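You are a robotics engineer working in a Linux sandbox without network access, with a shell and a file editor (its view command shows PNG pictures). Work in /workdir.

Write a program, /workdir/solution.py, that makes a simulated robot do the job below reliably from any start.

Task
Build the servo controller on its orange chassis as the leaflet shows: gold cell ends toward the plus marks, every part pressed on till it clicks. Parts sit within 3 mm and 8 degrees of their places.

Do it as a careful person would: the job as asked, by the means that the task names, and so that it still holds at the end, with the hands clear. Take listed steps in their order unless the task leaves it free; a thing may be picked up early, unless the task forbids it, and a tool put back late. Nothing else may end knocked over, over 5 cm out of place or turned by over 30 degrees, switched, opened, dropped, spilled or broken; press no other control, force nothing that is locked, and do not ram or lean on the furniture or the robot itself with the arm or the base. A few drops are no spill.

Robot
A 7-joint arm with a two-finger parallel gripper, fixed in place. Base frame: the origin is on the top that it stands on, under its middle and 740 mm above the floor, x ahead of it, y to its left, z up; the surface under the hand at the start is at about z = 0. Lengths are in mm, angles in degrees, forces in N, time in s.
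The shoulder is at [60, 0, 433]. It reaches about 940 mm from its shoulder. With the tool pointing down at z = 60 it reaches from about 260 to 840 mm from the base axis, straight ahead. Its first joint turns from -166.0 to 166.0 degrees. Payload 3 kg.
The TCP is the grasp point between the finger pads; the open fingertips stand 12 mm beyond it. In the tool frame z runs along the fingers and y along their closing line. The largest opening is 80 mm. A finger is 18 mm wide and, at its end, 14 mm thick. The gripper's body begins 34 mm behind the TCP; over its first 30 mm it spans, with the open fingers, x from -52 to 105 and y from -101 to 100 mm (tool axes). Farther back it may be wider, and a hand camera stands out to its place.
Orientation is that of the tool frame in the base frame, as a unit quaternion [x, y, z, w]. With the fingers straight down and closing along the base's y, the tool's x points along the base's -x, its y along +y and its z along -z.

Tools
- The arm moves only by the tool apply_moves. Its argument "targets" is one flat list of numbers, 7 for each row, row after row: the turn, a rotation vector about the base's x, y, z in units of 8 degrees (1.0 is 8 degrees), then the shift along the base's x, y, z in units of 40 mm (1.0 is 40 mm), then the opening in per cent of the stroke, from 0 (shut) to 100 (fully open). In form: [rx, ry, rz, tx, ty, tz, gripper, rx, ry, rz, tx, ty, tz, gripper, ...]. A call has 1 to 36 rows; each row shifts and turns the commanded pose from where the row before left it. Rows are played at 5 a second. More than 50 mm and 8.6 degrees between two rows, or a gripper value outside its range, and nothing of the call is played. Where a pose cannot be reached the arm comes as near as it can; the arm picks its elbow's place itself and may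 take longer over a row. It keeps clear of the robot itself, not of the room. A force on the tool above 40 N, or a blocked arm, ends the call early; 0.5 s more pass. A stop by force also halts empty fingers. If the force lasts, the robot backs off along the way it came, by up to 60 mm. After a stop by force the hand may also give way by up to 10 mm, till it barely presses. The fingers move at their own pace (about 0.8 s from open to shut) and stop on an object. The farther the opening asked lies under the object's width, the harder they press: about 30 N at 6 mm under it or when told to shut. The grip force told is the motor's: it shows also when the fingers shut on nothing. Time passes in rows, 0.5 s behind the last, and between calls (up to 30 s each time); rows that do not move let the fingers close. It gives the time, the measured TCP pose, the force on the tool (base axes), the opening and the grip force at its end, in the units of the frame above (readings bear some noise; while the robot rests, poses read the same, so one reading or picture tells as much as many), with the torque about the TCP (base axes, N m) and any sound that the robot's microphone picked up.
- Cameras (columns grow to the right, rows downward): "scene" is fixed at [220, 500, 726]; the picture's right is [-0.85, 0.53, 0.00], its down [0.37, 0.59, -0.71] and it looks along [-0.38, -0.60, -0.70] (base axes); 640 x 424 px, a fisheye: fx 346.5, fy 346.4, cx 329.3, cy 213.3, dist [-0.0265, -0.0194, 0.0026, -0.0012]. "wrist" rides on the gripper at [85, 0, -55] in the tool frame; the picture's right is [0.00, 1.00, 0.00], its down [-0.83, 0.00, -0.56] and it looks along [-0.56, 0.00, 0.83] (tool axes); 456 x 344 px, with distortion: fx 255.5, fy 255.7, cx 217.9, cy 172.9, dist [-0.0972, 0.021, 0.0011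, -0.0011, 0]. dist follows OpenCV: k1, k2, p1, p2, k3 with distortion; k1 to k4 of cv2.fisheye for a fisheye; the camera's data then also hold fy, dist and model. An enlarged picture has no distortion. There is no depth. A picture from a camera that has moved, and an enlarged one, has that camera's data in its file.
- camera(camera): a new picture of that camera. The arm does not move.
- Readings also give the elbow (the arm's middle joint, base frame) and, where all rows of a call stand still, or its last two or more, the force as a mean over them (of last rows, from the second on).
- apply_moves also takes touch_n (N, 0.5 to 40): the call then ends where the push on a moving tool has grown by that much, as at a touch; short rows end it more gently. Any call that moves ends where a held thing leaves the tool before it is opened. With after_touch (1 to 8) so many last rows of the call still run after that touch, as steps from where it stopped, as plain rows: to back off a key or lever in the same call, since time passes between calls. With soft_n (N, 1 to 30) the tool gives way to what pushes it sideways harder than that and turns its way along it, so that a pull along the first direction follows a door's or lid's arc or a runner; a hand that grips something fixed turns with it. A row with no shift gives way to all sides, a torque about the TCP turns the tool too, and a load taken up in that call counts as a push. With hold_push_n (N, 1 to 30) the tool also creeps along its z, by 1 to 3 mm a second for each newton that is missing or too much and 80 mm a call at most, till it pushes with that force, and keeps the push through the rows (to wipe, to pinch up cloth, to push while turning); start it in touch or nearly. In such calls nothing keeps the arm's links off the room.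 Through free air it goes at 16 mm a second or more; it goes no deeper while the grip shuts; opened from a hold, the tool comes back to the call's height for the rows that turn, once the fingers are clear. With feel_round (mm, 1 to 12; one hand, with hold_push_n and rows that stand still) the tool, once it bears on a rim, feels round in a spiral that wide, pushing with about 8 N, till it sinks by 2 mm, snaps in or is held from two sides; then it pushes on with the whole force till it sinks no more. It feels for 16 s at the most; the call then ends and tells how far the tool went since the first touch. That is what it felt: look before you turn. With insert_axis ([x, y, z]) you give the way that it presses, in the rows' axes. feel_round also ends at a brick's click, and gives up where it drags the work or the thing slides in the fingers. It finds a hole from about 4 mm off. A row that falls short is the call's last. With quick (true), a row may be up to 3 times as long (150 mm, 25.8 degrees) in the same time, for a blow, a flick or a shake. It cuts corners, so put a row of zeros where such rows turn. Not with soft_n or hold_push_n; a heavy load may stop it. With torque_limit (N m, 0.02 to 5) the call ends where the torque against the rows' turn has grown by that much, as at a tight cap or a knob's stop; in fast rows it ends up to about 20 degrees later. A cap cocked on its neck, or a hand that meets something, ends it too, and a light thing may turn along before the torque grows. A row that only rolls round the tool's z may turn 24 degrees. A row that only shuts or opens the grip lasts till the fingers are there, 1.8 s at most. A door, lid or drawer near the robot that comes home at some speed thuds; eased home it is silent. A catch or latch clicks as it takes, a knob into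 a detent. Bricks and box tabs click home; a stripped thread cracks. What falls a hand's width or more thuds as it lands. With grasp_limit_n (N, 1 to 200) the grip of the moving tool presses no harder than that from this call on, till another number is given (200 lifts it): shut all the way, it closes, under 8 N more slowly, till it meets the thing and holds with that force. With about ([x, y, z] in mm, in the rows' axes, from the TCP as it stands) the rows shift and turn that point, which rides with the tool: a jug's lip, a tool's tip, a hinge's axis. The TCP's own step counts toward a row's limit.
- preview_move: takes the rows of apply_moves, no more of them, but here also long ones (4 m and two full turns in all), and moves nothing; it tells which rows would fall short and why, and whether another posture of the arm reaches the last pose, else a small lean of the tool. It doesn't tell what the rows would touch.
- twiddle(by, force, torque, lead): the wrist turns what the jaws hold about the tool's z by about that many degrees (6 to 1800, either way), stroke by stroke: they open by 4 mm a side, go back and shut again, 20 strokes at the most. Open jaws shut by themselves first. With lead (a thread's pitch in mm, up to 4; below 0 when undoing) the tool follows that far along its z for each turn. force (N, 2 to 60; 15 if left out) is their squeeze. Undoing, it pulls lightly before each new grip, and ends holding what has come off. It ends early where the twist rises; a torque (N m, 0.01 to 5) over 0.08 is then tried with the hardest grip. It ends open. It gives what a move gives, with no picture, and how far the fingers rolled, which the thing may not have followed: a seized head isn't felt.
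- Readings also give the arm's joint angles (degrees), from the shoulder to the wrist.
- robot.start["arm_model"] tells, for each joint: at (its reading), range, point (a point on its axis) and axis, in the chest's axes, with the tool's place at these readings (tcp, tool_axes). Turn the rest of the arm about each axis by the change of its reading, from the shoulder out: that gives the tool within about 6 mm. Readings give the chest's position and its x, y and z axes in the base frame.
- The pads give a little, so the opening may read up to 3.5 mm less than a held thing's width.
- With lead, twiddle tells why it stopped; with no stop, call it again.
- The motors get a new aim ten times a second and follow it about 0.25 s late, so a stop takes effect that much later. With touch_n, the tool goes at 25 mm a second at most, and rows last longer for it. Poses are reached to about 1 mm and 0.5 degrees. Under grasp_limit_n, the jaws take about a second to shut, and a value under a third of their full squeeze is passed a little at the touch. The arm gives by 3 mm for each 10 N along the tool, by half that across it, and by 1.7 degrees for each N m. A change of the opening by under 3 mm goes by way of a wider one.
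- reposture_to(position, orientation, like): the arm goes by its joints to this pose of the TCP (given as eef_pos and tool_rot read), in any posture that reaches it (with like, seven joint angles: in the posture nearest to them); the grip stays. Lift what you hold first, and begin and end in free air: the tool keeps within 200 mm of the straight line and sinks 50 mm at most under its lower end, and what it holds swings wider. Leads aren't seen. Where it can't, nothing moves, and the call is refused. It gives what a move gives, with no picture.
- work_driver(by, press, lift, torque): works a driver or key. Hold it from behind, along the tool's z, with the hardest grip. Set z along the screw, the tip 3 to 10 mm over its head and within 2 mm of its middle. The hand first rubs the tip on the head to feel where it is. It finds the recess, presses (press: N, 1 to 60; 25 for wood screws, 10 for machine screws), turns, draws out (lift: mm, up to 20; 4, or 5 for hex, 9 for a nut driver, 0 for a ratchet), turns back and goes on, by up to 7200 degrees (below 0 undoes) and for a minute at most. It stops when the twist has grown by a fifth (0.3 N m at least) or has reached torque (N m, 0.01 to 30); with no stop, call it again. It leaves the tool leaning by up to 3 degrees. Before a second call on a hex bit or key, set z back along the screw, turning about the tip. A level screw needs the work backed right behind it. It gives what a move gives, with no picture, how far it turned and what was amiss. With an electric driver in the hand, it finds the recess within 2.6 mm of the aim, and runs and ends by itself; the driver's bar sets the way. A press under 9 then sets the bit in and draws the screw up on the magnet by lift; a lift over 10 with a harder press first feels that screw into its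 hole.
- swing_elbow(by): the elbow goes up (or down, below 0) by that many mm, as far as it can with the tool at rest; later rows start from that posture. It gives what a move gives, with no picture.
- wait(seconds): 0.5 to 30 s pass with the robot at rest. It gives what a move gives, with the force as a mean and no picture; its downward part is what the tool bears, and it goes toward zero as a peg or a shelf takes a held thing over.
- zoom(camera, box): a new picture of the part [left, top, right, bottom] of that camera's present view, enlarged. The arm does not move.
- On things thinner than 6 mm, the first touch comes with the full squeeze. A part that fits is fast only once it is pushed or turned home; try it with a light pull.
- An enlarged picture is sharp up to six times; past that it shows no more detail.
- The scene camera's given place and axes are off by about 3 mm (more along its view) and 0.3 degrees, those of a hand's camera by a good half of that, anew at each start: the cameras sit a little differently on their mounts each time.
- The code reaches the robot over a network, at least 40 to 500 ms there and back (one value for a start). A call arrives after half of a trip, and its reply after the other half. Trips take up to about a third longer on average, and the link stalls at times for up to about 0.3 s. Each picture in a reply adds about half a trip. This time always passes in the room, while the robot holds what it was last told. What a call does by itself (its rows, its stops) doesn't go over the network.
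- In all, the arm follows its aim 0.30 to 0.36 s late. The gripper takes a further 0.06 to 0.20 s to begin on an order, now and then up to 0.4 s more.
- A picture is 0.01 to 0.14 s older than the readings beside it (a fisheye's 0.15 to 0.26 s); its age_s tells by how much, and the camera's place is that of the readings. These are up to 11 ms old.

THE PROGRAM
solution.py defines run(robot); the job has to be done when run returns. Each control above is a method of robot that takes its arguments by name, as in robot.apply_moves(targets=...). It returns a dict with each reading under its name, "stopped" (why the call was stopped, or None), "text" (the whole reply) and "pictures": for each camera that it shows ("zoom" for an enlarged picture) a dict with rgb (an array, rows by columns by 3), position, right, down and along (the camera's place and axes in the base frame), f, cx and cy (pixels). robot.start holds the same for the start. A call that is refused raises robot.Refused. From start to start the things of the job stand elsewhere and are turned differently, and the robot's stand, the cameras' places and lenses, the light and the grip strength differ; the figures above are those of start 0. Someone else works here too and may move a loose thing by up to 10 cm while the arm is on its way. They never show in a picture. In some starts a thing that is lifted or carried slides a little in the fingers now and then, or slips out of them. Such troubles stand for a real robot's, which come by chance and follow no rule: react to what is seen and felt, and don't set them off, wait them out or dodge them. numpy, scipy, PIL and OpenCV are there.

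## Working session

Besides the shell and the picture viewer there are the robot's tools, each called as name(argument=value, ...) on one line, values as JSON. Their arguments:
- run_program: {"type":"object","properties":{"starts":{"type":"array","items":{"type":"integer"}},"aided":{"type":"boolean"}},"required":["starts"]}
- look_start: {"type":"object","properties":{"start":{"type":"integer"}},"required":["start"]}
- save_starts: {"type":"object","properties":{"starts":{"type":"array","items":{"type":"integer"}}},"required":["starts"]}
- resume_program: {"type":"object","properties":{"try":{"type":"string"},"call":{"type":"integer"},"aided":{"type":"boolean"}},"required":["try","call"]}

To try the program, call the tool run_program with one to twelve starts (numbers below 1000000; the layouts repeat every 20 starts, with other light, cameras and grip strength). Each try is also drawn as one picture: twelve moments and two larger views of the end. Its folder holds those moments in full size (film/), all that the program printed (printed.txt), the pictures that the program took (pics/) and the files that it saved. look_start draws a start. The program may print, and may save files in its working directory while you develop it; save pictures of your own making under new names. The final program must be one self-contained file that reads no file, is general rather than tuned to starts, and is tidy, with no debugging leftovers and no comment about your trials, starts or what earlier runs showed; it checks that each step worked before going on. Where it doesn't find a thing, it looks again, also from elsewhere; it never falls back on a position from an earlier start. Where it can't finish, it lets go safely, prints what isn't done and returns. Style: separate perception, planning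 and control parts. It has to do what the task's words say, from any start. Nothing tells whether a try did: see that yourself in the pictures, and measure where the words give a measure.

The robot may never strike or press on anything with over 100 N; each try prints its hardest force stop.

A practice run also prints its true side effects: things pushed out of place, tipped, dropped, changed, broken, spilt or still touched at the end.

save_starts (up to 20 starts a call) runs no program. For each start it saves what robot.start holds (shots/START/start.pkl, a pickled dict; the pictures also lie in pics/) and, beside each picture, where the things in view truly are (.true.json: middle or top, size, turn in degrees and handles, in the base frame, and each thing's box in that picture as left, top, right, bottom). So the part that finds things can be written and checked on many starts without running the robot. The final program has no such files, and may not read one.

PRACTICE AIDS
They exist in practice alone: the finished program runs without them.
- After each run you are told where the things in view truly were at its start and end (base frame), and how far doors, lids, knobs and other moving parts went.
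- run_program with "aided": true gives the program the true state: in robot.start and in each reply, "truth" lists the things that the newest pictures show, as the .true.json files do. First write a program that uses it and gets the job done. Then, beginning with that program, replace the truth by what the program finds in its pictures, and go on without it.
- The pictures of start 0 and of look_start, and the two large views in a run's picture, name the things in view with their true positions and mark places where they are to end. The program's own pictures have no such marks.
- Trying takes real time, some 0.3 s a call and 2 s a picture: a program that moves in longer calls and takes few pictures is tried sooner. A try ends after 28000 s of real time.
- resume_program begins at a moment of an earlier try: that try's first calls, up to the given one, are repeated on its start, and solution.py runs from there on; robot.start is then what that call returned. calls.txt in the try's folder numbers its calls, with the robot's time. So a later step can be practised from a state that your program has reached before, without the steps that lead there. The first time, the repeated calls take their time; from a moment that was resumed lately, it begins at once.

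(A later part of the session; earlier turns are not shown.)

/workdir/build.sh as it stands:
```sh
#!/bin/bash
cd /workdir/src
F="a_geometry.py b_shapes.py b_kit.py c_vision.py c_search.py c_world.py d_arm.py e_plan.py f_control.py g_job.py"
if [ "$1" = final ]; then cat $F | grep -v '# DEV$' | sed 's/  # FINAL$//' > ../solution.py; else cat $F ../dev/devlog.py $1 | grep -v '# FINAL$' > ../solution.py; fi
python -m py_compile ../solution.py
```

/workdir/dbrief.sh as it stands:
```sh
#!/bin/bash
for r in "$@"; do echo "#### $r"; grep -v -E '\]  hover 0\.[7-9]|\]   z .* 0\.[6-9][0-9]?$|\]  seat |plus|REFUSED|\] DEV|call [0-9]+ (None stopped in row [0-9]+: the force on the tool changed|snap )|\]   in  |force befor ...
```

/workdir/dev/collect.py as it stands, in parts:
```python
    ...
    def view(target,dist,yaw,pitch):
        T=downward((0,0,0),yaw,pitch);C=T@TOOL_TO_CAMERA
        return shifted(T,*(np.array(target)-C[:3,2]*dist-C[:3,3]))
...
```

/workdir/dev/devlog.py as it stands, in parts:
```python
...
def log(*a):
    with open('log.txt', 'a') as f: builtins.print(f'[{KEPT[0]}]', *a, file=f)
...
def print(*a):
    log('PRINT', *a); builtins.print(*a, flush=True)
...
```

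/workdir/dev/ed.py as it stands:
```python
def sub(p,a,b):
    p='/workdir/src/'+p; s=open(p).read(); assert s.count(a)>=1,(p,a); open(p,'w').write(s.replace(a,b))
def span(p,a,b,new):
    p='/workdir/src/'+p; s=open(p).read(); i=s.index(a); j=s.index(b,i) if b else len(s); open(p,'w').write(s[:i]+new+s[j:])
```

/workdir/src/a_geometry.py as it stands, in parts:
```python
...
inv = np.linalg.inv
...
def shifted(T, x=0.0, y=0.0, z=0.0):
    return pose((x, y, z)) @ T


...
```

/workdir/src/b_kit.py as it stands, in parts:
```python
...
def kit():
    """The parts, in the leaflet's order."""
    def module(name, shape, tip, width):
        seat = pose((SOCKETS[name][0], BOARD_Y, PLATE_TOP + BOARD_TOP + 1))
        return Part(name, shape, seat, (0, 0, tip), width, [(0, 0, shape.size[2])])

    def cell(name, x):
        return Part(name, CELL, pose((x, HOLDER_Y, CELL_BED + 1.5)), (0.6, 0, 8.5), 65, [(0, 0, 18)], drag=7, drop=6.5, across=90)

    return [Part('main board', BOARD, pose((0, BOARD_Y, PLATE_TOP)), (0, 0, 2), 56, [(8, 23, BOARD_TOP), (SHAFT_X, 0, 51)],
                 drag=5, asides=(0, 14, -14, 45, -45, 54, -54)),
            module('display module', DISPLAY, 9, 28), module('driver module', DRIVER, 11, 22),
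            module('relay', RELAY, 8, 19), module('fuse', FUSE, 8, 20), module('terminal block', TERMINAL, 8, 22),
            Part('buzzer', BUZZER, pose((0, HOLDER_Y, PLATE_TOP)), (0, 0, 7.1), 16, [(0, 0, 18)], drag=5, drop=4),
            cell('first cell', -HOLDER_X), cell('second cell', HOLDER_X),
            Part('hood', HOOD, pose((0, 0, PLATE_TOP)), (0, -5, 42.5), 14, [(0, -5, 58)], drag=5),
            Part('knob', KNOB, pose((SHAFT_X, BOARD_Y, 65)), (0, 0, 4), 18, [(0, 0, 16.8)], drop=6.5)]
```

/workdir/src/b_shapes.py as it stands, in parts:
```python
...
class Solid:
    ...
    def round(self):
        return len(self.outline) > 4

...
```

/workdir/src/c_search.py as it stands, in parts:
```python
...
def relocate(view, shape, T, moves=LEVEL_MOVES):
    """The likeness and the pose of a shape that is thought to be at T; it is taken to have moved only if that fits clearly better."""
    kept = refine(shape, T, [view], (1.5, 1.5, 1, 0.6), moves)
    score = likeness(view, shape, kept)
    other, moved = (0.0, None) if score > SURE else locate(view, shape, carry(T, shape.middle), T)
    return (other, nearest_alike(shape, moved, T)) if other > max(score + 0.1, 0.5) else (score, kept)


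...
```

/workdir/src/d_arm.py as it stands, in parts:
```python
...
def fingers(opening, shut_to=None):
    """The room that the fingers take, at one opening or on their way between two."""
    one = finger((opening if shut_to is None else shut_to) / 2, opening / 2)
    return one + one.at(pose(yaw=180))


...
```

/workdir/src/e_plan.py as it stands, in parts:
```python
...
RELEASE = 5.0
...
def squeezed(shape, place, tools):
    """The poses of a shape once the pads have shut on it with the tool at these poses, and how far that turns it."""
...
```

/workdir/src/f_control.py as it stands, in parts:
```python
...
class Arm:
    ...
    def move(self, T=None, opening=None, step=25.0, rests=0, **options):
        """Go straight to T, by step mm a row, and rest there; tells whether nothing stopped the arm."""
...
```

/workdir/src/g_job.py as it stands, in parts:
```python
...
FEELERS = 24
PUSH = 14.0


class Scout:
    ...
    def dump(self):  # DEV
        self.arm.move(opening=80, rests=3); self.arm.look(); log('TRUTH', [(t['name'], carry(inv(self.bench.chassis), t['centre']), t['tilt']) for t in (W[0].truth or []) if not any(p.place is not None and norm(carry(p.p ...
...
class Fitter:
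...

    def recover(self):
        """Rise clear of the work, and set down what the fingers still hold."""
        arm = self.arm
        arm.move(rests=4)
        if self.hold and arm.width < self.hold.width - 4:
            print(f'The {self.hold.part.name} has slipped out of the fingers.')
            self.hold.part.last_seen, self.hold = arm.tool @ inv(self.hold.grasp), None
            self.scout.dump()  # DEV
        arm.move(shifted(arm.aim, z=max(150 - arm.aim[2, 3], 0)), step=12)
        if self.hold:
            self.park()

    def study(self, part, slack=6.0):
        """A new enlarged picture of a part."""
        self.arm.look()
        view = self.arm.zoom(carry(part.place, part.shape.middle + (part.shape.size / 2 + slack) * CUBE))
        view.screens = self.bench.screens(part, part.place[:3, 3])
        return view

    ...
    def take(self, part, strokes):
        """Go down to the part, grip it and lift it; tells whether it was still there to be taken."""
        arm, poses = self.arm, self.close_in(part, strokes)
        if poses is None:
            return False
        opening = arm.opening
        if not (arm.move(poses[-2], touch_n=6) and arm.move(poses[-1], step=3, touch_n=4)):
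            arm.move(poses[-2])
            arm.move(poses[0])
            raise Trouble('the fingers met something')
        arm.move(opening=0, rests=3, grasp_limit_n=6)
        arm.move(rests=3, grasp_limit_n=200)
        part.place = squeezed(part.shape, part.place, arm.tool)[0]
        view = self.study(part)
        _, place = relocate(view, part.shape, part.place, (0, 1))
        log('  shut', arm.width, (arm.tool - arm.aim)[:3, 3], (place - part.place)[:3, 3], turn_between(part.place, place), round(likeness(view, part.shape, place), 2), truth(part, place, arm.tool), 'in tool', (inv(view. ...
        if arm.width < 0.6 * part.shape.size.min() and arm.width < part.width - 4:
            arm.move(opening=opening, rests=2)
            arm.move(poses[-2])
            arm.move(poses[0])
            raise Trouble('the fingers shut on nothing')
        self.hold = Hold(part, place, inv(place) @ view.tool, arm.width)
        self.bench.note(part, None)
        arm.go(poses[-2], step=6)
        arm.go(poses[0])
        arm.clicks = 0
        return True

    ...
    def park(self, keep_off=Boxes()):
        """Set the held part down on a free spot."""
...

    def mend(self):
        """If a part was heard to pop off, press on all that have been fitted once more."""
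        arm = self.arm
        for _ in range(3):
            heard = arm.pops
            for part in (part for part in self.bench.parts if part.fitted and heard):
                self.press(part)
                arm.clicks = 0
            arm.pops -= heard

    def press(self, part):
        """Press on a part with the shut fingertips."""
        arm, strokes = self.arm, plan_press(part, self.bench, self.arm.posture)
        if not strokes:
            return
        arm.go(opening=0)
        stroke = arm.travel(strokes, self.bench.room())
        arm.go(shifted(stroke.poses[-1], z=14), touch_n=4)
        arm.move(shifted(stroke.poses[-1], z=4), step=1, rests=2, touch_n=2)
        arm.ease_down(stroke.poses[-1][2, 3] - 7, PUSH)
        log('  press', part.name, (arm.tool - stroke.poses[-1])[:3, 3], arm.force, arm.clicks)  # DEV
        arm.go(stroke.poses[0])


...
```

```bash
cd /workdir; grep -A70 '== driver' runs/041_start62/log.txt | grep -v -E 'seek|REFUSED|DEV|the force on the tool changed' | cut -c1-170 | head -56; echo; grep -A30 '== buzzer' runs/041_start62/log.txt | grep -v -E 'seek|REFUSED|DEV|the force on the tool changed' | cut -c1-170
```

```text
[60] == driver module  cpu 13 call 233
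[62]  hover 0.8 7 37 [-11.  25.  14. 155. -80.   6.  66.] T[-0.5 -0.1  0.7] yaw -0.2 tilt 0
[64]   z [ 0.1  0.2 -0.2] 0.89
[66]   shut 21.4 [-0.   0.1 -0.3] [0.1 0.  0. ] [0. 0. 0.] 0.82 T[ 1.  -0.2 -0.6] yaw -0.2 tilt 0 in tool [-0.2  0.1 22.5] 180.0
[66]  seat 6 [   0.   17.  -22.  161. -121.   -7.   10.] centred by [0.  0.1 0. ]
[66] PRINT Trouble with the driver module: another part has popped off.
[66]  park at [308. 272.] lean 0
[66]     call 288 snap None [-0.5 -0.3  1.7]
[66]    force before/after 0.2 [-0.5 -0.3  1.7] z 8.1
[66]   press main board [-0.4  0.2  1.1] [-0.5 -0.3  1.7] 1
[66]     call 301 pop None [-0.3 -0.9 12. ]
[66]   press display module [-0.2  0.1  0.7] [-0.3 -1.3 15.9] 0
[66]     call 311 snap None [-1.4 -0.8  3.2]
[66]    force before/after 0.2 [-1.4 -0.8  3.2] z 8.1
[66]   press main board [0.2 0.1 1.1] [-1.4 -0.8  3.2] 1
[66]     call 324 pop None [ 0.  -1.1 12.4]
[66]   press display module [-0.   0.1  0.8] [-0.6 -1.  15.7] 0
[66]     call 334 snap None [-1.3 -1.   3.6]
[66]    force before/after 0.3 [-1.3 -1.   3.6] z 8.0
[66]   press main board [ 0.1 -0.1  1. ] [-1.3 -1.   3.6] 1
[66]     call 347 pop None [-0.5 -0.9 12.2]
[66]   press display module [ 0.4 -0.1  0.7] [-0.6 -0.6 15.8] 0
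[68]  hover 0.84 9 37 [  8.  29.  25. 150. -71.  12.  25.] T[ 0.  -1.   0.6] yaw -0.2 tilt 0
[70]   z [-0.  -0.   0.1] 0.0
[72]  hover 0.0 12 37 [  9.  28.  24. 150. -70.  12.  24.] T[70.2 25.3  0.7] yaw -2.4 tilt 0
[72] PRINT The driver module is not where it was.
[81]   inspect 0.82 [377.8 297.2  10.6] tilt 0 T[ 0.2 -0.2  0.4] yaw -0.4 tilt 0 cpu 28
[83]  hover 0.8 20 37 [ 29.  28.   9. 144. -28.   9. -10.] T[ 0.2 -0.2  0.7] yaw -0.4 tilt 0
[85]   z [-0.1 -0.   0.2] 0.78
[87]   shut 21.7 [0.2 0.3 0.6] [0.1 0.2 0. ] [0. 0. 0.] 0.68 T[ 0.7 -0.1 -0.7] yaw -0.3 tilt 0 in tool [-0.1  0.  23.3] 180.0
[87]  seat 11 [  -2.   16.  -21.  161. -120.   -6.    9.] centred by [-0.  0.  0.]
[87]     call 417 snap None [ 0.1  0.8 -0. ]
[87]    force before/after -0.4 [ 0.1  0.8 -0. ] z 1.1
[87]   in    [-0.2  0.4 -3.6] [-0.8 -0.1  0. ]
[87]   press main board [ 0.3 -0.2  0.9] [-1.  -0.9 15.3] 0
[87]     call 445 pop None [ 1.  -2.6  9.5]
[87]   press display module [-0.  -0.   0.7] [-0.4 -1.  15.5] 0
[87]     call 456 snap None [ 0.  -0.1  0.2]
[87]    force before/after 0.9 [ 0.  -0.1  0.2] z 7.4
[87]   press driver module [0.4 0.5 0.4] [ 0.  -0.1  0.2] 1
[87]     call 465 snap None [-0.  -0.8  1.6]
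[87]    force before/after 0.1 [-0.  -0.8  1.6] z 8.0
[87]   press main board [-0.1  0.1  1. ] [-0.  -0.8  1.6] 1
[87]     call 477 pop None [-0.  -0.5  9.5]
[87]   press display module [0.4 0.3 0.8] [-0.4 -1.  15.7] 0
[87]   press driver module [0.4 0.1 0.2] [-0.3 -0.6 15.8] 0
[87]     call 503 snap None [-0.2 -0.2  2.7]
[87]    force before/after 0.1 [-0.2 -0.2  2.7] z 8.0
[87]   press main board [-0.1 -0.2  1. ] [-0.2 -0.2  2.7] 1
[87]     call 516 pop None [-0.3 -0.4 12.3]
[87]   press display module [-0.1  0.5  0.7] [-0.6 -0.6 16. ] 0
[87]   press driver module [ 0.3 -0.   0.2] [-0.8 -1.5 16.3] 0
[87] == relay  cpu 31 call 533
[89]  hover 0.89 47 28 [ -1.  38.  43. 148. -30.  44.  37.] T[0.4 0.5 0.6] yaw 0.1 tilt 0
[91]   z [-0.1 -0.3  1.6] 0.86
[93]   shut 14.5 [ 0.7 -0.2 -0.2] [-0.3  0.4  0. ] [0. 0. 0.] 0.86 T[ 0.9 -0.2 -0.1] yaw 0.6 tilt 0 in tool [-7.7  0.1 24.4] 90.0

[111] == buzzer  cpu 50 call 1372
[113]  hover 0.89 68 31 [  1.  30.  37. 156. -74.  17. -89.] T[ 1.2 -0.3  0. ] yaw 0.0 tilt 0
[115]   z [0.2 0.1 0.6] 0.87
[117]   shut 14.7 [0.2 0.1 0.4] [-0.4 -0.3  0. ] [0. 0. 0.] 0.89 T[ 1.5 -0.6 -0.1] yaw -0.0 tilt 0 in tool [ 0.6  0.1 26.9] 22.4
[117]  seat 13 [  -5.   19.  -22.  160. -143.   -8.  -62.] centred by [0.  0.1 0. ]
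[117] PRINT Trouble with the buzzer: another part has popped off.
[117]  park at [308. 272.] lean 5
[117]     call 1427 snap None [-0.3 -0.6  0.9]
[117]    force before/after -0.1 [-0.3 -0.6  0.9] z 8.2
[117]   press main board [-0.6 -0.7  1.2] [-0.3 -0.6  0.9] 1
[117]     call 1440 pop None [-0.7 -0.9 12.2]
[117]   press display module [-0.1 -0.1  0.8] [-0.4 -1.1 16.3] 0
[117]   press driver module [-0.1 -0.3  0.1] [-0.6 -1.  16.2] 0
[117]   press relay [-0.3 -0.3  1. ] [-1.2 -1.2 15.8] 0
[117]   press fuse [ 0.5 -0.5  0.9] [-0.6 -0.7 15.8] 0
[117]   press terminal block [-0.1 -0.1  0.6] [-0.9 -0.6 16.1] 0
[117]     call 1508 snap None [-0.8 -0.8  2.5]
[117]    force before/after 0.6 [-0.8 -0.8  2.5] z 8.0
[117]   press main board [-0.7 -0.5  1. ] [-0.8 -0.8  2.5] 1
[117]     call 1521 pop None [-0.2 -0.7 12.3]
[117]   press display module [-0.4 -0.6  0.6] [-0.6 -0.9 15.8] 0
[117]   press driver module [ 0.4 -0.3  0.1] [-0.4 -1.  16. ] 0
[117]   press relay [ 0.2 -0.2  1.1] [-0.6 -0.6 16.4] 0
[117]   press fuse [-0.3 -0.   0.9] [-0.6 -0.8 15.9] 0
[117]   press terminal block [-0.  -0.6  0.7] [-0.9 -1.2 16.3] 0
[117]     call 1589 snap None [-0.3 -1.4  2.2]
[117]    force before/after 0.0 [-0.3 -1.4  2.2] z 8.0
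[117]   press main board [-0.2 -0.3  1. ] [-0.3 -1.4  2.2] 1
[117]     call 1602 pop None [-0.3 -1.  12.5]
```

```bash
cd /workdir; sed -n '/== buzzer/,/== first/p' runs/041_start64/log.txt | grep -v -E 'seek|REFUSED|DEV|the force on the tool changed|Could not' | awk '/touch/{t++; if(t>12)next} {print}' | cut -c1-175 | head -75
```

```text
[106] == buzzer  cpu 36 call 411
[108]  hover 0.88 106 31 [ 12.  29.  38. 159. -83.  17. -89.] T[0.3 0.4 0.1] yaw -0.0 tilt 0
[110]   z [-0.4 -0.5 -1. ] 0.93
[112]   shut 14.3 [-0.6  0.  -1. ] [-0.3 -0.5  0. ] [0. 0. 0.] 0.94 T[ 0.6  0.1 -0.2] yaw 0.0 tilt 1 in tool [ 1.2  0.3 25.4] 44.9
[112]  seat 20 [  14.   19.  -14.  161. -139.   -7.  -41.] centred by [0.  0.3 0. ]
[112]   touch [-0.5 -0.5 -4.7] [-3.2  1.3 -6.6]
[112]   touch [-1.  -0.4 -4.7] [-0.1  0.4 -6.7]
[112]   touch [-0.1  0.1 -4.7] [-3.6  0.7 -6.7]
[112]   touch [-0.5  0.5 -4.9] [-1.9  3.1 -7. ]
[112]   touch [-1.2  0.6 -4.7] [-0.3  0.2 -6.2]
[112]   touch [-0.9  1.  -4.9] [-1.2 -0.  -6.6]
[112]   touch [-0.1  1.  -4.7] [-3.5 -2.9 -8.5]
[112]   touch [-1.4  0.6 -4.6] [-0.4 -0.  -6.3]
[112]   touch [-2.1  0.5 -4.5] [ 2.3  3.2 -6.6]
[112]   touch [-2.   1.3 -4.7] [ 2.  -4.2 -8.6]
[112]   touch [-1.   2.1 -5.7] [-0.4 -0.4 -6.4]
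[112]   touch [-1.9  0.1 -4.5] [-0.7  3.8 -6.8]
[112] PRINT Trouble with the buzzer: it found no way in.
[112]  park at [188. 344.] lean 5
[114]  hover 0.91 74 31 [  28.   28.   28.  150.  -52.   16. -127.] T[ 0.   0.  -0.1] yaw 0.0 tilt 0
[116]   z [-0.1 -0.4 -0.2] 0.95
[118]   shut 14.3 [ 0.3  0.2 -0.1] [-0.2 -0.8  0. ] [0. 0. 0.] 0.92 T[ 0.3 -0.3 -0.1] yaw -0.0 tilt 0 in tool [ 0.3  0.3 26.2] -180.0
[118]     call 629 None the held thing left the tool; the commanded pose is now the measured one [ 0.9 -0.6  0.7]
[118] PRINT Trouble with the buzzer: the arm was stopped: the held thing left the tool; the commanded pose is now the measured one.
[118] PRINT The buzzer has slipped out of the fingers.
[119] TRUTH [('buzzer', array([-73.9, -31.7,  36.2]), 180)]
[128]   inspect 0.52 [313.4  81.1  24.7] tilt 15 T[-75.4  42.9  11.3] yaw -0.0 tilt 180 cpu 53
[137]   inspect 0.54 [315.2  80.5  24.6] tilt 177 T[-77.2  43.5  11.4] yaw -0.0 tilt 180 cpu 59
[146]   inspect 0.54 [314.3  79.2  29.5] tilt 166 T[-76.3  44.8   6.5] yaw -0.0 tilt 180 cpu 66
[155]   inspect 0.52 [272.7 544.4  31.4] tilt 109 T[ -34.7 -420.4    4.6] yaw -0.0 tilt 180 cpu 74
[164]   inspect 0.52 [289.  480.3  29.9] tilt 99 T[ -51.  -356.3    6.1] yaw -0.0 tilt 180 cpu 84
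[173]   inspect 0.47 [195.3 524.8  18. ] tilt 116 T[  42.7 -400.8   18. ] yaw -0.0 tilt 180 cpu 92
[182]   inspect 0.6 [235.9 123.6  36.3] tilt 157 T[ 2.1  0.4 -0.3] yaw -0.0 tilt 180 cpu 100
[191]   inspect 0.0 [306.4  66.5  11.3] tilt 87 T[-68.4  57.5  24.7] yaw -0.0 tilt 180 cpu 111
[200]   inspect 0.47 [313.9   6.2  24.9] tilt 26 T[-75.9 117.8  11.1] yaw -0.0 tilt 180 cpu 119
[211]   inspect 0.24 [358.6 530.4  11.6] tilt 26 T[-120.6 -406.4   24.4] yaw -0.0 tilt 180 cpu 128
[221]   inspect 0.51 [313.9  14.2  27.7] tilt 17 T[-75.9 109.8   8.3] yaw 0.0 tilt 180 cpu 136
[230]   inspect 0.51 [300.4  92.8  26.1] tilt 9 T[-62.4  31.2   9.9] yaw -0.0 tilt 180 cpu 144
[239]   inspect 0.5 [301.   96.9  30.5] tilt 85 T[-63.   27.1   5.5] yaw 0.0 tilt 180 cpu 151
[247]   inspect 0.46 [314.8   7.1  27. ] tilt 17 T[-76.8 116.9   9. ] yaw 0.0 tilt 180 cpu 157
[255]   inspect 0.16 [310.3 -41.6  55.6] tilt 31 T[-72.3 165.6 -19.6] yaw 0.0 tilt 180 cpu 162
[263]   inspect 0.15 [311.5 -37.9  51. ] tilt 110 T[-73.5 161.9 -15. ] yaw 0.0 tilt 180 cpu 168
[271]   inspect 0.4 [293.2  95.6  62.7] tilt 35 T[-55.2  28.4 -26.7] yaw 0.0 tilt 180 cpu 174
[273]  hover 0.7 69 49 [  47.   24.  -27.  155. -130.  -16.  -35.] T[ 2.1  0.4 -0.3] yaw 0.0 tilt 180
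[275]   z [-0.  -0.2 -0.2] 0.67
[277]   shut 17.5 [-0.9 -3.  -0.4] [-1.5 -0.5  0. ] [0. 0. 0.] 0.43 T[ 3.6  1.  -0.3] yaw 0.0 tilt 179 in tool [2.7 1.  3.9] 174.6
[277]     call 959 None stopped in row 2: the force on the tool passed its limit at 40 N (the readings are from after the st [-0.3  0.4 -0.3]
[277]     short [ -1.5  -2.8 -11.9] [-0.3  0.4 -0.3]
[277] PRINT Trouble with the buzzer: the arm was stopped on its way.
[277]     call 961 None stopped in row 3: the force on the tool passed its limit at 40 N (the readings are from after the st [0.2 0.2 0.6]
[277]     short [ -0.7   0.3 -99.8] [0.2 0.2 0.6]
[277]     call 962 None the force on the tool passed its limit at 43 N (the readings are from after the stop); the commanded [-0.5 -4.6 -0.1]
[277] PRINT Trouble with the buzzer: the arm was stopped: the force on the tool passed its limit at 43 N (the readings are from after the stop); the commanded pose is now the 
[277]     call 964 None stopped in row 3: the force on the tool passed its limit at 40 N (the readings are from after the st [-0.1  0.2 -0.5]
[277]     short [ -0.2  -2.2 -98.2] [-0.1  0.2 -0.5]
[277]     call 965 None the force on the tool passed its limit at 44 N (the readings are from after the stop); the commanded [-1.1 -4.2  2.4]
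[277] PRINT Trouble with the buzzer: the arm was stopped: the force on the tool passed its limit at 44 N (the readings are from after the stop); the commanded pose is now the 
[277]  park at [189.6 340.8] lean 7
[277] PRINT Trouble with the buzzer: the fingers have shut.
[277] PRINT The buzzer has slipped out of the fingers.
[278] TRUTH [('buzzer', array([-274.2, -115. ,    9.2]), 180)]
[287]   inspect 0.84 [154.1 323.5   8.9] tilt 180 T[-0.1  0.5  0.1] yaw 0.0 tilt 180 cpu 198
[289]  hover 0.87 49 31 [  85.   27.   -2.  146.  -47.   32. -192.] T[-0.1  0.5  0.1] yaw 0.0 tilt 180
[291]   z [ 0.3 -0.9 -0.2] 0.85
[293]   shut 14.5 [-0.1  0.1  0.1] [0.1 0.2 0. ] [0. 0. 0.] 0.75 T[-0.2 -0.5 -0. ] yaw -0.0 tilt 180 in tool [-5.4  0.1  1.6] 90.2
[293]  park at [148.7 366.4] lean 50
[302]   inspect 0.8 [141.6 366.    7.9] tilt 92 T[0.4 0.  0.1] yaw -0.0 tilt 90 cpu 210
[304]  hover 0.75 72 31 [  20.   57.   61.  143.  -97.   74. -191.] T[ 0.4  0.  -0.1] yaw -0.0 tilt 90
[306]   z [ 1.2 -0.1 -0.6] 0.79
[308]   shut 15.0 [-0.2 -1.1  0.2] [-0.6  0.2  0. ] [0. 0. 0.] 0.93 T[ 0.2 -0.3  0.1] yaw -0.0 tilt 90 in tool [-8.6  0.2 14.2] 179.5
[308]  park at [ 92. 392.] lean 50
[317]   inspect 0.86 [ 93.4 391.5   9.3] tilt 2 T[ 0.6 -0.5 -0.3] yaw -0.0 tilt 0 cpu 220
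[319]  hover 0.88 70 31 [  25.   40.   48.  143.  -72.   34. -149.] T[ 0.6 -0.5  0.1] yaw -0.0 tilt 0
[321]   z [ 0.1 -0.6 -1. ] 0.96
[323]   shut 14.5 [ 0.6 -0.2  0. ] [ 0.3 -0.2  0. ] [0. 0. 0.] 0.95 T[ 0.5 -0.3 -0.2] yaw 0.0 tilt 1 in tool [ 1.4  0.3 26.3] 180.0
```

```bash
cd /workdir; sed -n '/== display/,/== driver/p' runs/041_start62/log.txt | grep -v -E 'seek|REFUSED|DEV|the force on the tool changed' | cut -c1-150; cat > dev/stats.py <<'E'
import glob,re,collections,numpy as np,sys
F=collections.defaultdict(list);I=collections.defaultdict(list);T=collections.defaultdict(list);P=[]
for f in sorted(glob.glob('/workdir/runs/0[3-9]*/log.txt')):
    if '039_' in f or '038_' in f or '041_start62' in f: continue
    part=None
    for l in open(f):
        m=re.search(r'== (\w+)',l)
        if m: part=m.group(1).replace('second','first')
        m=re.search(r'before/after (\S+) \[(.*?)\] z (\S+)',l)
        if m: F[part].append(float(m.group(1)))
        m=re.search(r'  (in   |touch) \[(.*?)\] \[(.*?)\]',l)
        if m: (I if m.group(1)[0]=='i' else T)[part].append((-float(m.group(2).split()[2]),-float(m.group(3).split()[2])))
        if re.search(r'call \d+ [a-z, ]*pop',l): P.append((f.split('/')[-2],part,l.strip()[:60]))
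for k in F:
    q=lambda a: np.percentile(a,[0,10,50,90,100]).round(1).tolist() if len(a) else []
    print(k,len(F[k]),'before',q(F[k]),'| in z',q([a for a,b in I[k]]),'f',q([b for a,b in I[k]]),'| touch',len(T[k]),q([a for a,b in T[k]]))
print(sorted(I['buzzer']))
for p in P: print(p)
E
python dev/stats.py
```

```text
[54] == display module  cpu 11 call 124
[56]  hover 0.88 10 43 [-35.  26.   7. 153. -60.   3.  82.] T[-0.1 -0.4  0.7] yaw 0.1 tilt 0
[58]   z [-0.1  0.4  0.8] 0.87
[60]   shut 27.3 [ 0.2 -0.4 -0. ] [ 0.3 -0.3  0. ] [0. 0. 0.] 0.88 T[ 1.3  0.2 -0.7] yaw 0.3 tilt 0 in tool [ 0.3  0.1 20.9] 0.0
[60]  seat 9 [   6.   17.  -21.  161. -119.   -7.   15.] centred by [0.  0.1 0. ]
[60]     call 161 snap None [0.3 1.1 0.3]
[60]    force before/after 0.8 [0.3 1.1 0.3] z 0.4
[60]   in    [-0.7 -0.  -2.9] [-1.1 -0.3 -0.3]
[60]     call 162 pop None [0.2 0.3 0.1]
[60]     call 172 snap None [-0.3 -0.3  2.9]
[60]    force before/after 0.1 [-0.3 -0.3  2.9] z 8.2
[60]   press main board [-0.3  0.4  1.2] [-0.3 -0.3  2.9] 1
[60]     call 185 pop None [-0.5 -0.5 12.5]
[60]   press display module [ 0.5 -0.2  0.7] [-0.5 -1.  16.4] 0
[60]     call 194 snap None [ 0.2 -0.4  0.2]
[60]    force before/after 0.1 [ 0.2 -0.4  0.2] z 8.2
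[60]   press main board [-0.2 -0.2  1.2] [ 0.2 -0.4  0.2] 1
[60]     call 207 pop None [-0.6 -0.3 12.4]
[60]   press display module [0.1 0.4 0.8] [-0.5 -0.6 15.9] 0
[60]     call 218 snap None [-0.3 -0.2  3.9]
[60]    force before/after 0.5 [-0.3 -0.2  3.9] z 8.1
[60]   press main board [ 0.2 -0.3  1.1] [-0.3 -0.2  3.9] 1
[60]     call 231 pop None [-0.3 -0.5 12. ]
[60]   press display module [0.1 0.5 0.9] [-0.2 -0.8 16. ] 0
[60] == driver module  cpu 13 call 233
display 25 before [-0.5, 0.0, 0.5, 1.6, 2.6] | in z [1.8, 2.1, 2.5, 2.9, 3.3] f [-0.5, -0.2, 0.1, 0.5, 1.0] | touch 13 [4.1, 4.1, 4.4, 7.4, 8.0]
driver 25 before [-0.3, 0.1, 0.7, 1.8, 2.1] | in z [1.5, 1.8, 2.5, 2.9, 3.0] f [-0.3, -0.3, 0.0, 0.3, 0.6] | touch 36 [3.6, 4.6, 5.1, 6.2, 6.7]
relay 25 before [-0.4, 0.0, 0.8, 2.2, 2.4] | in z [1.9, 2.2, 2.5, 2.9, 4.3] f [0.0, 0.0, 0.3, 1.0, 1.3] | touch 43 [3.2, 4.2, 4.7, 5.7, 10.1]
fuse 24 before [-0.7, -0.2, 0.6, 1.7, 2.0] | in z [1.6, 2.1, 2.6, 2.8, 3.0] f [-0.3, -0.2, 0.1, 0.6, 0.9] | touch 6 [4.3, 4.4, 4.8, 10.4, 15.5]
terminal 25 before [-0.2, 0.1, 1.0, 1.9, 2.4] | in z [2.1, 2.2, 2.5, 2.9, 2.9] f [-0.1, 0.0, 0.3, 1.5, 2.9] | touch 78 [3.0, 4.3, 5.2, 5.6, 8.2]
buzzer 21 before [-0.9, -0.3, 0.5, 1.0, 1.2] | in z [3.4, 3.5, 4.0, 4.4, 4.4] f [-0.4, -0.1, 0.5, 4.0, 6.2] | touch 54 [4.5, 4.5, 4.9, 6.2, 6.3]
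first 42 before [3.8, 4.8, 5.6, 6.3, 6.7] | in z [5.8, 6.1, 6.6, 6.9, 6.9] f [-0.7, -0.5, 0.0, 0.8, 3.9] | touch 0 []
hood 21 before [0.0, 0.3, 2.8, 3.6, 4.1] | in z [1.5, 1.9, 2.6, 2.9, 12.3] f [-1.6, -1.4, -1.2, -0.9, 4.5] | touch 1 [8.0, 8.0, 8.0, 8.0, 8.0]
knob 27 before [-0.7, 0.2, 1.0, 1.8, 3.1] | in z [2.1, 5.1, 6.2, 6.7, 7.0] f [-0.2, -0.1, 0.2, 1.0, 4.3] | touch 5 [7.1, 7.3, 7.7, 9.2, 9.2]
main 23 before [-0.6, 1.5, 2.2, 2.6, 2.8] | in z [1.1, 1.8, 2.1, 2.7, 2.9] f [-0.9, -0.8, -0.2, 4.9, 6.3] | touch 2 [3.2, 3.2, 3.3, 3.4, 3.4]
None 1 before [1.7, 1.7, 1.7, 1.7, 1.7] | in z [6.1, 6.1, 6.1, 6.1, 6.1] f [0.2, 0.2, 0.2, 0.2, 0.2] | touch 0 []
[(3.4, 0.2), (3.4, 2.3), (3.5, 0.5), (3.6, -0.4), (3.7, 6.0), (3.8, 0.5), (3.8, 1.5), (3.9, -0.1), (3.9, -0.0), (4.0, -0.1), (4.0, 0.8), (4.0, 0.9), (4.1, 0.9), (4.1, 0.9), (4.2, 0.0), (4.2, 0.4), (4.3, -0.1), (4.3, 0.2), (4.3, 0.5), (4.4, -0.0), (4.4, 1.5), (4.4, 4.4), (4.4, 6.2)]
('034_start41', 'knob', '[154]     call 760 pop None [-1.1  1.1  0.4]')
('035_start47', 'knob', '[140]     call 691 snap, pop None [-0.2 -0.   1. ]')
('035_start47', 'knob', '[146]     call 715 pop None [-0.7  0.2  0.7]')
('035_start47', 'knob', '[152]     call 781 pop, pop, pop None [ 0.5  0.3 -0.1]')
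('035_start47', 'knob', '[158]     call 845 pop, pop None [-0.3 -0.5 -0.9]')
('035_start49', 'terminal', '[88]     call 400 snap, pop None [0.5 0.7 3.2]')
('035_start49', 'terminal', '[98]     call 432 pop None [ 0.1  0.4 -0.3]')
('037_start48', None, '[135]     call 675 pop None [-1.2 -0.3  0.2]')
('037_start48', None, '[137]     call 700 pop None [-0.4  0.1 -0.7]')
```

```bash
cd /workdir; cat > dev/stats2.py <<'E'
import glob,re,collections,numpy as np,sys
for f in sorted(glob.glob('/workdir/runs/0[3-9]*/log.txt')):
    if '039_' in f or '038_' in f or '041_start62' in f: continue
    part=None; out=''
    for l in open(f):
        m=re.search(r'== (\w+)',l)
        if m: part=m.group(1)
        if part!=sys.argv[1]: continue
        m=re.search(r'shut.*T\[(.*?)\].*in tool \[(.*?)\]',l)
        if m: last=f" <z{m.group(2).split()[2]} dz{m.group(1).split()[2]}>"
        m=re.search(r' seat (\d+)',l)
        if m: out+=last+f' c{m.group(1)}:'; n=0
        m=re.search(r'  (in   |touch) \[(.*?)\] \[(.*?)\]',l)
        if m and (n<7 or m.group(1)[0]=='i'): n+=1; out+=f" {'IN' if m.group(1)[0]=='i' else ''}{-float(m.group(2).split()[2]):.1f}"+(f"({-float(m.group(3).split()[2]):.0f}N)" if m.group(1)[0]=='i' else '')
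    if out: print(f.split('/')[-2][2:],out)
E
python dev/stats2.py buzzer; sed -n '/== terminal/,/== buzzer/p' runs/041_start57/log.txt | grep -E 'touch|shut|seat|in  ' | cut -c1-130 | awk 'NR<14||NR>25'
```

```text
4_start40  <z26. dz0.1> c14: 5.6 IN3.7(6N)
4_start41  <z19.6 dz-0.1> c8: IN4.2(0N)
4_start43  <z26.9 dz0.3> c24: IN4.2(0N)
5_start42  <z25.9 dz-0.4> c16: 4.6 4.5 4.6 IN4.4(6N)
5_start45  <z25.8 dz-0.2> c12: IN4.3(-0N)
5_start47  <z20.5 dz-0.4> c9: IN3.4(2N)
5_start48  <z26.2 dz0.2> c13: IN3.8(0N)
5_start51  <z20.1 dz-0.1> c6: IN3.9(-0N)
0_start53  <z25.1 dz0.1> c18: IN4.1(1N)
0_start54  <z25.7 dz0.4> c15: IN4.1(1N)
0_start55  <z19.1 dz0.1> c23: IN3.5(0N)
0_start56  <z26.1 dz-0.6> c17: IN4.4(2N)
0_start57  <z18.6 dz0.> c12: 6.2 6.2 6.0 6.0 6.0 6.0 6.0 <z18.9 dz-5.3> c13: IN4.3(0N) <z20.9 dz-4.8> c0: IN3.4(0N)
0_start58  <z19.2 dz0.2> c6: IN4.0(1N)
0_start59  <z18.8 dz-0.2> c11: IN4.4(-0N)
1_start55  <z19. dz0.3> c15: IN4.0(1N)
1_start57  <z18.5 dz0.3> c17: IN4.3(0N)
1_start60  <z26.5 dz-0.> c12: IN3.6(-0N)
1_start61  <z19.1 dz0.2> c8: IN3.9(-0N)
1_start63  <z25.9 dz0.2> c33: IN4.0(-0N)
1_start64  <z25.4 dz-0.2> c20: 4.7 4.7 4.7 4.9 4.7 4.9 4.7 <z26.3 dz-0.2> c20: IN3.8(2N)
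1_start65  <z25. dz-0.3> c14: 4.5 4.7 IN4.4(4N)
[92]   shut 21.6 [ 0.8  0.3 -0.8] [ 0.4 -0.4 -0. ] [0.  0.  3.5] 0.76 T[ 0.7 -0.5 -0. ] yaw -4.0 tilt 0 in tool [-0.9  0.3 19.4] -
[92]  seat 9 [   0.   18.   25.  161.  -69.    8. -174.] centred by [0.  0.3 0. ]
[92]   touch [-0.3 -0.4 -4.3] [-1.2  0.3 -2.8]
[92]   touch [-0.1  0.5 -4.7] [-2.7 -0.7 -3.8]
[92]   touch [-0.7  0.3 -4.3] [ 0.8 -0.4 -2.7]
[92]   touch [-0.2 -0.3 -4.5] [-1.4  0.3 -2.9]
[92]   touch [-0.9 -0.3 -4.6] [ 0.8  0.1 -2.7]
[92]   touch [-0.6  0.1 -3. ] [ 1.  -0.5 -2.5]
[92]   touch [-0.6 -1.7 -5.2] [-0.   0.6 -3.6]
[92]   touch [-0.7  0.7 -4.3] [-0.  -1.3 -3. ]
[92]   touch [-1.  -0.4 -4.7] [ 1.3  0.8 -3.3]
[92]   touch [ 0.7 -0.7 -5.3] [-0.   0.2 -2.8]
[92]   touch [ 0.7  0.2 -5.2] [-0.3 -0.  -2.8]
[92]   touch [-1.5 -0.5 -4.9] [ 2.9  0.3 -3. ]
[98]   shut 21.3 [ 0.5 -0.7 -0.1] [0.  0.1 0. ] [0. 0. 0.] 0.87 T[ 0.9  0.1 -0. ] yaw -0.3 tilt 0 in tool [ 0.4 -0.2 19.7] 0.0
[98]  seat 8 [  -2.   18.   26.  161.  -72.    8. -175.] centred by [ 0.  -0.2  0. ]
[98]   in    [ 0.2 -0.4 -2.1] [-0.6  0.7 -0. ]
```

```bash
cd /workdir/dev; export OMP_NUM_THREADS=1; export PYTHONPATH=.:$PYTHONPATH
cat > e54.py <<'E'
from ed import *
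sub('b_kit.py',"drag=5, drop=4),","drag=5, drop=4.7),")
sub('g_job.py',"PUSH = 14.0\n","")
span('g_job.py',"    def mend(self):","    def press(self, part)",'''    def mend(self):
        """If parts were heard to pop off, press on those that were fitted till as many have clicked; the board bears the others."""
        arm, fitted = self.arm, [part for part in self.bench.parts if part.fitted]
        for part in fitted + fitted[:1]:
            if arm.pops > 0:
                arm.clicks = 0
                self.press(part)
                arm.pops -= arm.clicks
        arm.pops = arm.clicks = 0

''')
sub('g_job.py','"""Press on a part with the shut fingertips."""','"""Press on a part with the shut fingertips; gently, as a hard push near an end of the board levers that off."""')
sub('g_job.py',"- 7, PUSH)","- 7, part.drag + 2)")
sub('g_job.py',"""        _, place = relocate(view, part.shape, part.place, (0, 1))
""","""        place = squeezed(part.shape, relocate(view, part.shape, part.place, (0, 1))[1], view.tool)[0]
""")
span('g_job.py',"    def recover(self):","    def study(",'''    def recover(self):
        """Rise clear of the work, and set down what the fingers still hold; what does not come along is left where it is."""
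        arm, hold, began = self.arm, self.hold, self.arm.tool
        above = shifted(arm.aim, z=max(150 - arm.aim[2, 3], 0))
        risen = arm.move(above, step=12, rests=4)
        if hold and (not risen or arm.width < hold.width - 4):
            print(f'The {hold.part.name} is no longer in the fingers.')
            hold.part.last_seen, self.hold = began @ inv(hold.grasp), None
            arm.move(opening=hold.width + RELEASE, rests=2)
            arm.move(above, step=12)
            self.scout.dump()  # DEV
        elif hold:
            self.park()

''')
E
python e54.py; cd ..; ./build.sh; sed -i 's/has slipped/no longer in/' dbrief.sh
```

```text
(no output)
```

run_program(starts=[62,64,66,67,68,69], aided=true)

```text
start 62: the program ran to its end; ended at 951 s after 688 calls; force stops 0; side effects: none; picture: runs/042_start62/film.png
truly, at the start (base frame, mm): main board middle [416.0, 229.0, 26.0], turned -88.0 degrees; display module middle [407.0, -94.0, 9.0], turned -50.0 degrees; driver module middle [364.0, 110.0, 11.0], turned -164.0 degrees; relay middle [174.0, 218.0, 11.0], turned 125.0 degrees; fuse middle [416.0, 32.0, 10.0], turned -106.0 degrees; terminal block middle [257.0, 126.0, 10.0], turned -77.0 degrees; buzzer middle [220.0, 270.0, 9.0], turned -35.0 degrees; lithium cell middle [289.0, -206.0, 9.0], turned -83.0 degrees; lithium cell middle [144.0, -351.0, 9.0], turned 71.0 degrees; controller hood middle [379.0, -408.0, 29.0], turned -120.0 degrees; knob middle [371.0, -171.0, 9.0], turned -163.0 degrees; servo controller leaflet middle [596.0, -77.0, 133.0], turned -90.0 degrees; cell rest middle [195.0, -230.0, 7.0], turned -90.0 degrees
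truly, at the end (base frame, mm): main board middle [294.0, -50.0, 49.0], turned -90.0 degrees; display module middle [294.0, 10.0, 42.0], turned 90.0 degrees; driver module middle [294.0, -21.0, 43.0], turned -90.0 degrees; relay middle [294.0, -47.0, 44.0], turned 90.0 degrees; fuse middle [294.0, -69.0, 43.0], turned -90.0 degrees; terminal block middle [294.0, -91.0, 43.0], turned -90.0 degrees; controller hood middle [270.0, -50.0, 52.0], turned -90.0 degrees; knob middle [294.0, -117.0, 74.0], turned 102.0 degrees; cell rest middle [195.0, -230.0, 7.0], turned -90.0 degrees; servo controller leaflet middle [596.0, -77.0, 133.0], turned -90.0 degrees
truly, parts that move: lower arm link turns from -20 (shut) to 40 (open) degrees: 25 at the start, 25 to 25 on the way, 25 at the end
The second cell is not where it was.
The servo controller is built.

start 64: the program ran to its end; ended at 1154 s after 749 calls; force stops 0; side effects: none; picture: runs/042_start64/film.png
truly, at the start (base frame, mm): main board middle [399.0, 218.0, 26.0], turned 83.0 degrees; display module middle [267.0, 389.0, 9.0], turned 118.0 degrees; driver module middle [279.0, 262.0, 11.0], turned 41.0 degrees; relay middle [407.0, 107.0, 11.0], turned 21.0 degrees; fuse middle [249.0, 217.0, 10.0], turned 117.0 degrees; terminal block middle [408.0, -14.0, 10.0], turned -34.0 degrees; buzzer middle [140.0, 270.0, 9.0], turned 61.0 degrees; lithium cell middle [195.0, -284.0, 9.0], turned 91.0 degrees; lithium cell middle [452.0, -180.0, 9.0], turned -122.0 degrees; controller hood middle [344.0, -194.0, 29.0], turned -92.0 degrees; joint servo middle [282.0, 480.0, 16.0], turned 96.0 degrees; index pin middle [195.0, 535.0, 33.0], turned -90.0 degrees; thumb nut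 middle [200.0, 465.0, 7.0], turned -90.0 degrees; joint servo middle [278.0, 545.0, 16.0], turned -84.0 degrees; pin stand middle [195.0, 535.0, 11.0], turned -90.0 degrees; counterweight middle [365.0, 525.0, 7.0], turned -90.0 degrees
truly, at the end (base frame, mm): main board middle [294.0, 50.0, 49.0], turned -90.0 degrees; display module middle [294.0, 110.0, 42.0], turned 90.0 degrees; driver module middle [294.0, 79.0, 43.0], turned 90.0 degrees; relay middle [294.0, 53.0, 44.0], turned 90.0 degrees; fuse middle [294.0, 31.0, 43.0], turned 90.0 degrees; terminal block middle [294.0, 9.0, 43.0], turned -90.0 degrees; controller hood middle [270.0, 50.0, 52.0], turned -90.0 degrees; knob middle [294.0, -17.0, 74.0], turned 107.0 degrees; cell rest middle [195.0, -130.0, 7.0], turned -90.0 degrees; servo controller leaflet middle [597.0, 45.0, 133.0], turned -90.0 degrees
truly, parts that move: lower arm link turns from -20 (shut) to 40 (open) degrees: 25 at the start, 25 to 25 on the way, 25 at the end; forearm link turns from -30 (shut) to 45 (open) degrees: 25 at the start, 25 to 25 on the way, 25 at the end
Trouble with the main board: the arm was stopped on its way.
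The main board is no longer in the fingers.
Trouble with the second cell: the arm was stopped on its way.
The second cell is no longer in the fingers.
The servo controller is built.

start 66: the program ran to its end; ended at 1044 s after 711 calls; force stops 0; side effects: none; picture: runs/042_start66/film.png
truly, at the start (base frame, mm): main board middle [431.0, 469.0, 26.0], turned -74.0 degrees; display module middle [216.0, 440.0, 9.0], turned 162.0 degrees; driver module middle [323.0, 461.0, 11.0], turned 90.0 degrees; relay middle [330.0, 399.0, 11.0], turned -95.0 degrees; fuse middle [257.0, 617.0, 10.0], turned 91.0 degrees; terminal block middle [365.0, 129.0, 10.0], turned 160.0 degrees; buzzer middle [234.0, 543.0, 9.0], turned 86.0 degrees; lithium cell middle [240.0, -15.0, 9.0], turned 25.0 degrees; lithium cell middle [390.0, 296.0, 9.0], turned -69.0 degrees; controller hood middle [383.0, -44.0, 29.0], turned -78.0 degrees; servo controller leaflet middle [595.0, 306.0, 133.0], turned -90.0 degrees; cell rest middle [195.0, 70.0, 7.0], turned -90.0 degrees
truly, at the end (base frame, mm): main board middle [294.0, 250.0, 49.0], turned -90.0 degrees; display module middle [294.0, 310.0, 42.0], turned -90.0 degrees; driver module middle [294.0, 279.0, 43.0], turned 90.0 degrees; relay middle [294.0, 253.0, 44.0], turned -90.0 degrees; fuse middle [294.0, 231.0, 43.0], turned 91.0 degrees; terminal block middle [294.0, 209.0, 43.0], turned 90.0 degrees; controller hood middle [270.0, 250.0, 52.0], turned -90.0 degrees; knob middle [294.0, 183.0, 74.0], turned -14.0 degrees; cell rest middle [195.0, 70.0, 7.0], turned -90.0 degrees; servo controller leaflet middle [595.0, 306.0, 133.0], turned -90.0 degrees
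The servo controller is built.

start 67: the program ran to its end; ended at 1203 s after 766 calls; force stops 0; side effects: none; picture: runs/042_start67/film.png
truly, at the start (base frame, mm): main board middle [215.0, 298.0, 26.0], turned 31.0 degrees; display module middle [161.0, 90.0, 9.0], turned -137.0 degrees; driver module middle [266.0, 132.0, 11.0], turned 168.0 degrees; relay middle [372.0, 271.0, 11.0], turned -107.0 degrees; fuse middle [235.0, 94.0, 10.0], turned -57.0 degrees; terminal block middle [296.0, 223.0, 10.0], turned 132.0 degrees; buzzer middle [202.0, 168.0, 9.0], turned 48.0 degrees; lithium cell middle [590.0, -61.0, 9.0], turned 165.0 degrees; lithium cell middle [350.0, -133.0, 13.0], turned 150.0 degrees; controller hood middle [597.0, -267.0, 29.0], turned 153.0 degrees; knob middle [507.0, 38.0, 9.0], turned -23.0 degrees; servo controller leaflet middle [591.0, 237.0, 133.0], turned -45.0 degrees; counterweight middle [99.0, 417.0, 7.0], turned -45.0 degrees
truly, at the end (base frame, mm): main board middle [385.0, 31.0, 49.0], turned -45.0 degrees; display module middle [342.0, 73.0, 42.0], turned 135.0 degrees; driver module middle [364.0, 52.0, 43.0], turned 135.0 degrees; relay middle [383.0, 33.0, 44.0], turned 135.0 degrees; fuse middle [398.0, 18.0, 43.0], turned 135.0 degrees; terminal block middle [414.0, 2.0, 43.0], turned 135.0 degrees; controller hood middle [368.0, 14.0, 52.0], turned -45.0 degrees; knob middle [432.0, -16.0, 74.0], turned -40.0 degrees; cell rest middle [339.0, -154.0, 7.0], turned -30.0 degrees; servo controller leaflet middle [591.0, 237.0, 133.0], turned -45.0 degrees
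truly, parts that move: forearm link turns from -30 (shut) to 45 (open) degrees: 25 at the start, 25 to 25 on the way, 25 at the end; lower arm link turns from -20 (shut) to 40 (open) degrees: 25 at the start, 25 to 25 on the way, 25 at the end; arm turret turns from -135 (shut) to 45 (open) degrees: -90 at the start, -90 to -90 on the way, -90 at the end
The servo controller is built.

start 68: the program ran to its end; ended at 1216 s after 739 calls; force stops 0; side effects: none; picture: runs/042_start68/film.png
truly, at the start (base frame, mm): main board middle [400.0, 363.0, 26.0], turned -99.0 degrees; display module middle [368.0, 211.0, 9.0], turned 99.0 degrees; driver module middle [248.0, 417.0, 11.0], turned -125.0 degrees; relay middle [90.0, 366.0, 11.0], turned -115.0 degrees; fuse middle [526.0, 439.0, 10.0], turned -12.0 degrees; terminal block middle [413.0, 240.0, 10.0], turned 88.0 degrees; buzzer middle [166.0, 435.0, 9.0], turned -29.0 degrees; lithium cell middle [283.0, -28.0, 9.0], turned -82.0 degrees; lithium cell middle [188.0, -141.0, 9.0], turned 74.0 degrees; controller hood middle [428.0, -140.0, 29.0], turned 172.0 degrees; knob middle [442.0, 34.0, 9.0], turned -48.0 degrees; servo controller leaflet middle [587.0, 171.0, 133.0], turned -92.0 degrees; cell rest middle [195.0, -30.0, 7.0], turned -90.0 degrees
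truly, at the end (base frame, mm): main board middle [294.0, 150.0, 49.0], turned -90.0 degrees; display module middle [294.0, 210.0, 42.0], turned 90.0 degrees; driver module middle [294.0, 179.0, 43.0], turned -90.0 degrees; relay middle [294.0, 153.0, 44.0], turned -90.0 degrees; fuse middle [294.0, 131.0, 43.0], turned 90.0 degrees; terminal block middle [294.0, 109.0, 43.0], turned 90.0 degrees; controller hood middle [270.0, 150.0, 52.0], turned -90.0 degrees; knob middle [294.0, 83.0, 74.0], turned -120.0 degrees; cell rest middle [195.0, -30.0, 7.0], turned -90.0 degrees; servo controller leaflet middle [587.0, 171.0, 133.0], turned -92.0 degrees
The driver module is not where it was.
The servo controller is built.

start 69: the program ran to its end; ended at 947 s after 700 calls; force stops 0; side effects: none; picture: runs/042_start69/film.png
truly, at the start (base frame, mm): main board middle [593.0, 6.0, 26.0], turned -141.0 degrees; display module middle [313.0, 199.0, 9.0], turned -154.0 degrees; driver module middle [535.0, 123.0, 11.0], turned 77.0 degrees; relay middle [474.0, -162.0, 11.0], turned 158.0 degrees; fuse middle [387.0, 16.0, 10.0], turned 125.0 degrees; terminal block middle [466.0, -37.0, 10.0], turned -8.0 degrees; lithium cell middle [40.0, -256.0, 9.0], turned 49.0 degrees; lithium cell middle [366.0, -217.0, 9.0], turned 16.0 degrees; controller hood middle [175.0, -302.0, 29.0], turned -136.0 degrees; knob middle [288.0, -339.0, 9.0], turned 23.0 degrees; index pin middle [587.0, 311.0, 33.0], turned -135.0 degrees; thumb nut middle [541.0, 258.0, 7.0], turned -135.0 degrees; pin stand middle [587.0, 311.0, 11.0], turned -135.0 degrees; joint servo middle [610.0, 211.0, 16.0], turned 51.0 degrees; joint servo middle [653.0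, 259.0, 16.0], turned -129.0 degrees; lower arm link middle [786.0, 331.0, 132.0], turned to 25.0 degrees (shut -20.0, open 40.0)
truly, at the end (base frame, mm): main board middle [314.0, -102.0, 49.0], turned -135.0 degrees; driver module middle [334.0, -81.0, 43.0], turned -135.0 degrees; relay middle [316.0, -100.0, 44.0], turned 45.0 degrees; fuse middle [300.0, -115.0, 43.0], turned 45.0 degrees; terminal block middle [285.0, -131.0, 43.0], turned -135.0 degrees; controller hood middle [297.0, -85.0, 52.0], turned -135.0 degrees; knob middle [266.0, -149.0, 74.0], turned -110.0 degrees; cell rest middle [117.0, -159.0, 7.0], turned -135.0 degrees; servo controller leaflet middle [535.0, -310.0, 133.0], turned -136.0 degrees
truly, parts that move: lower arm link turns from -20 (shut) to 40 (open) degrees: 25 at the start, 25 to 25 on the way, 25 at the end; forearm link turns from -30 (shut) to 45 (open) degrees: 25 at the start, 25 to 25 on the way, 25 at the end; arm turret turns from -135 (shut) to 45 (open) degrees: -90 at the start, -90 to -90 on the way, -90 at the end
The servo controller is built.
```

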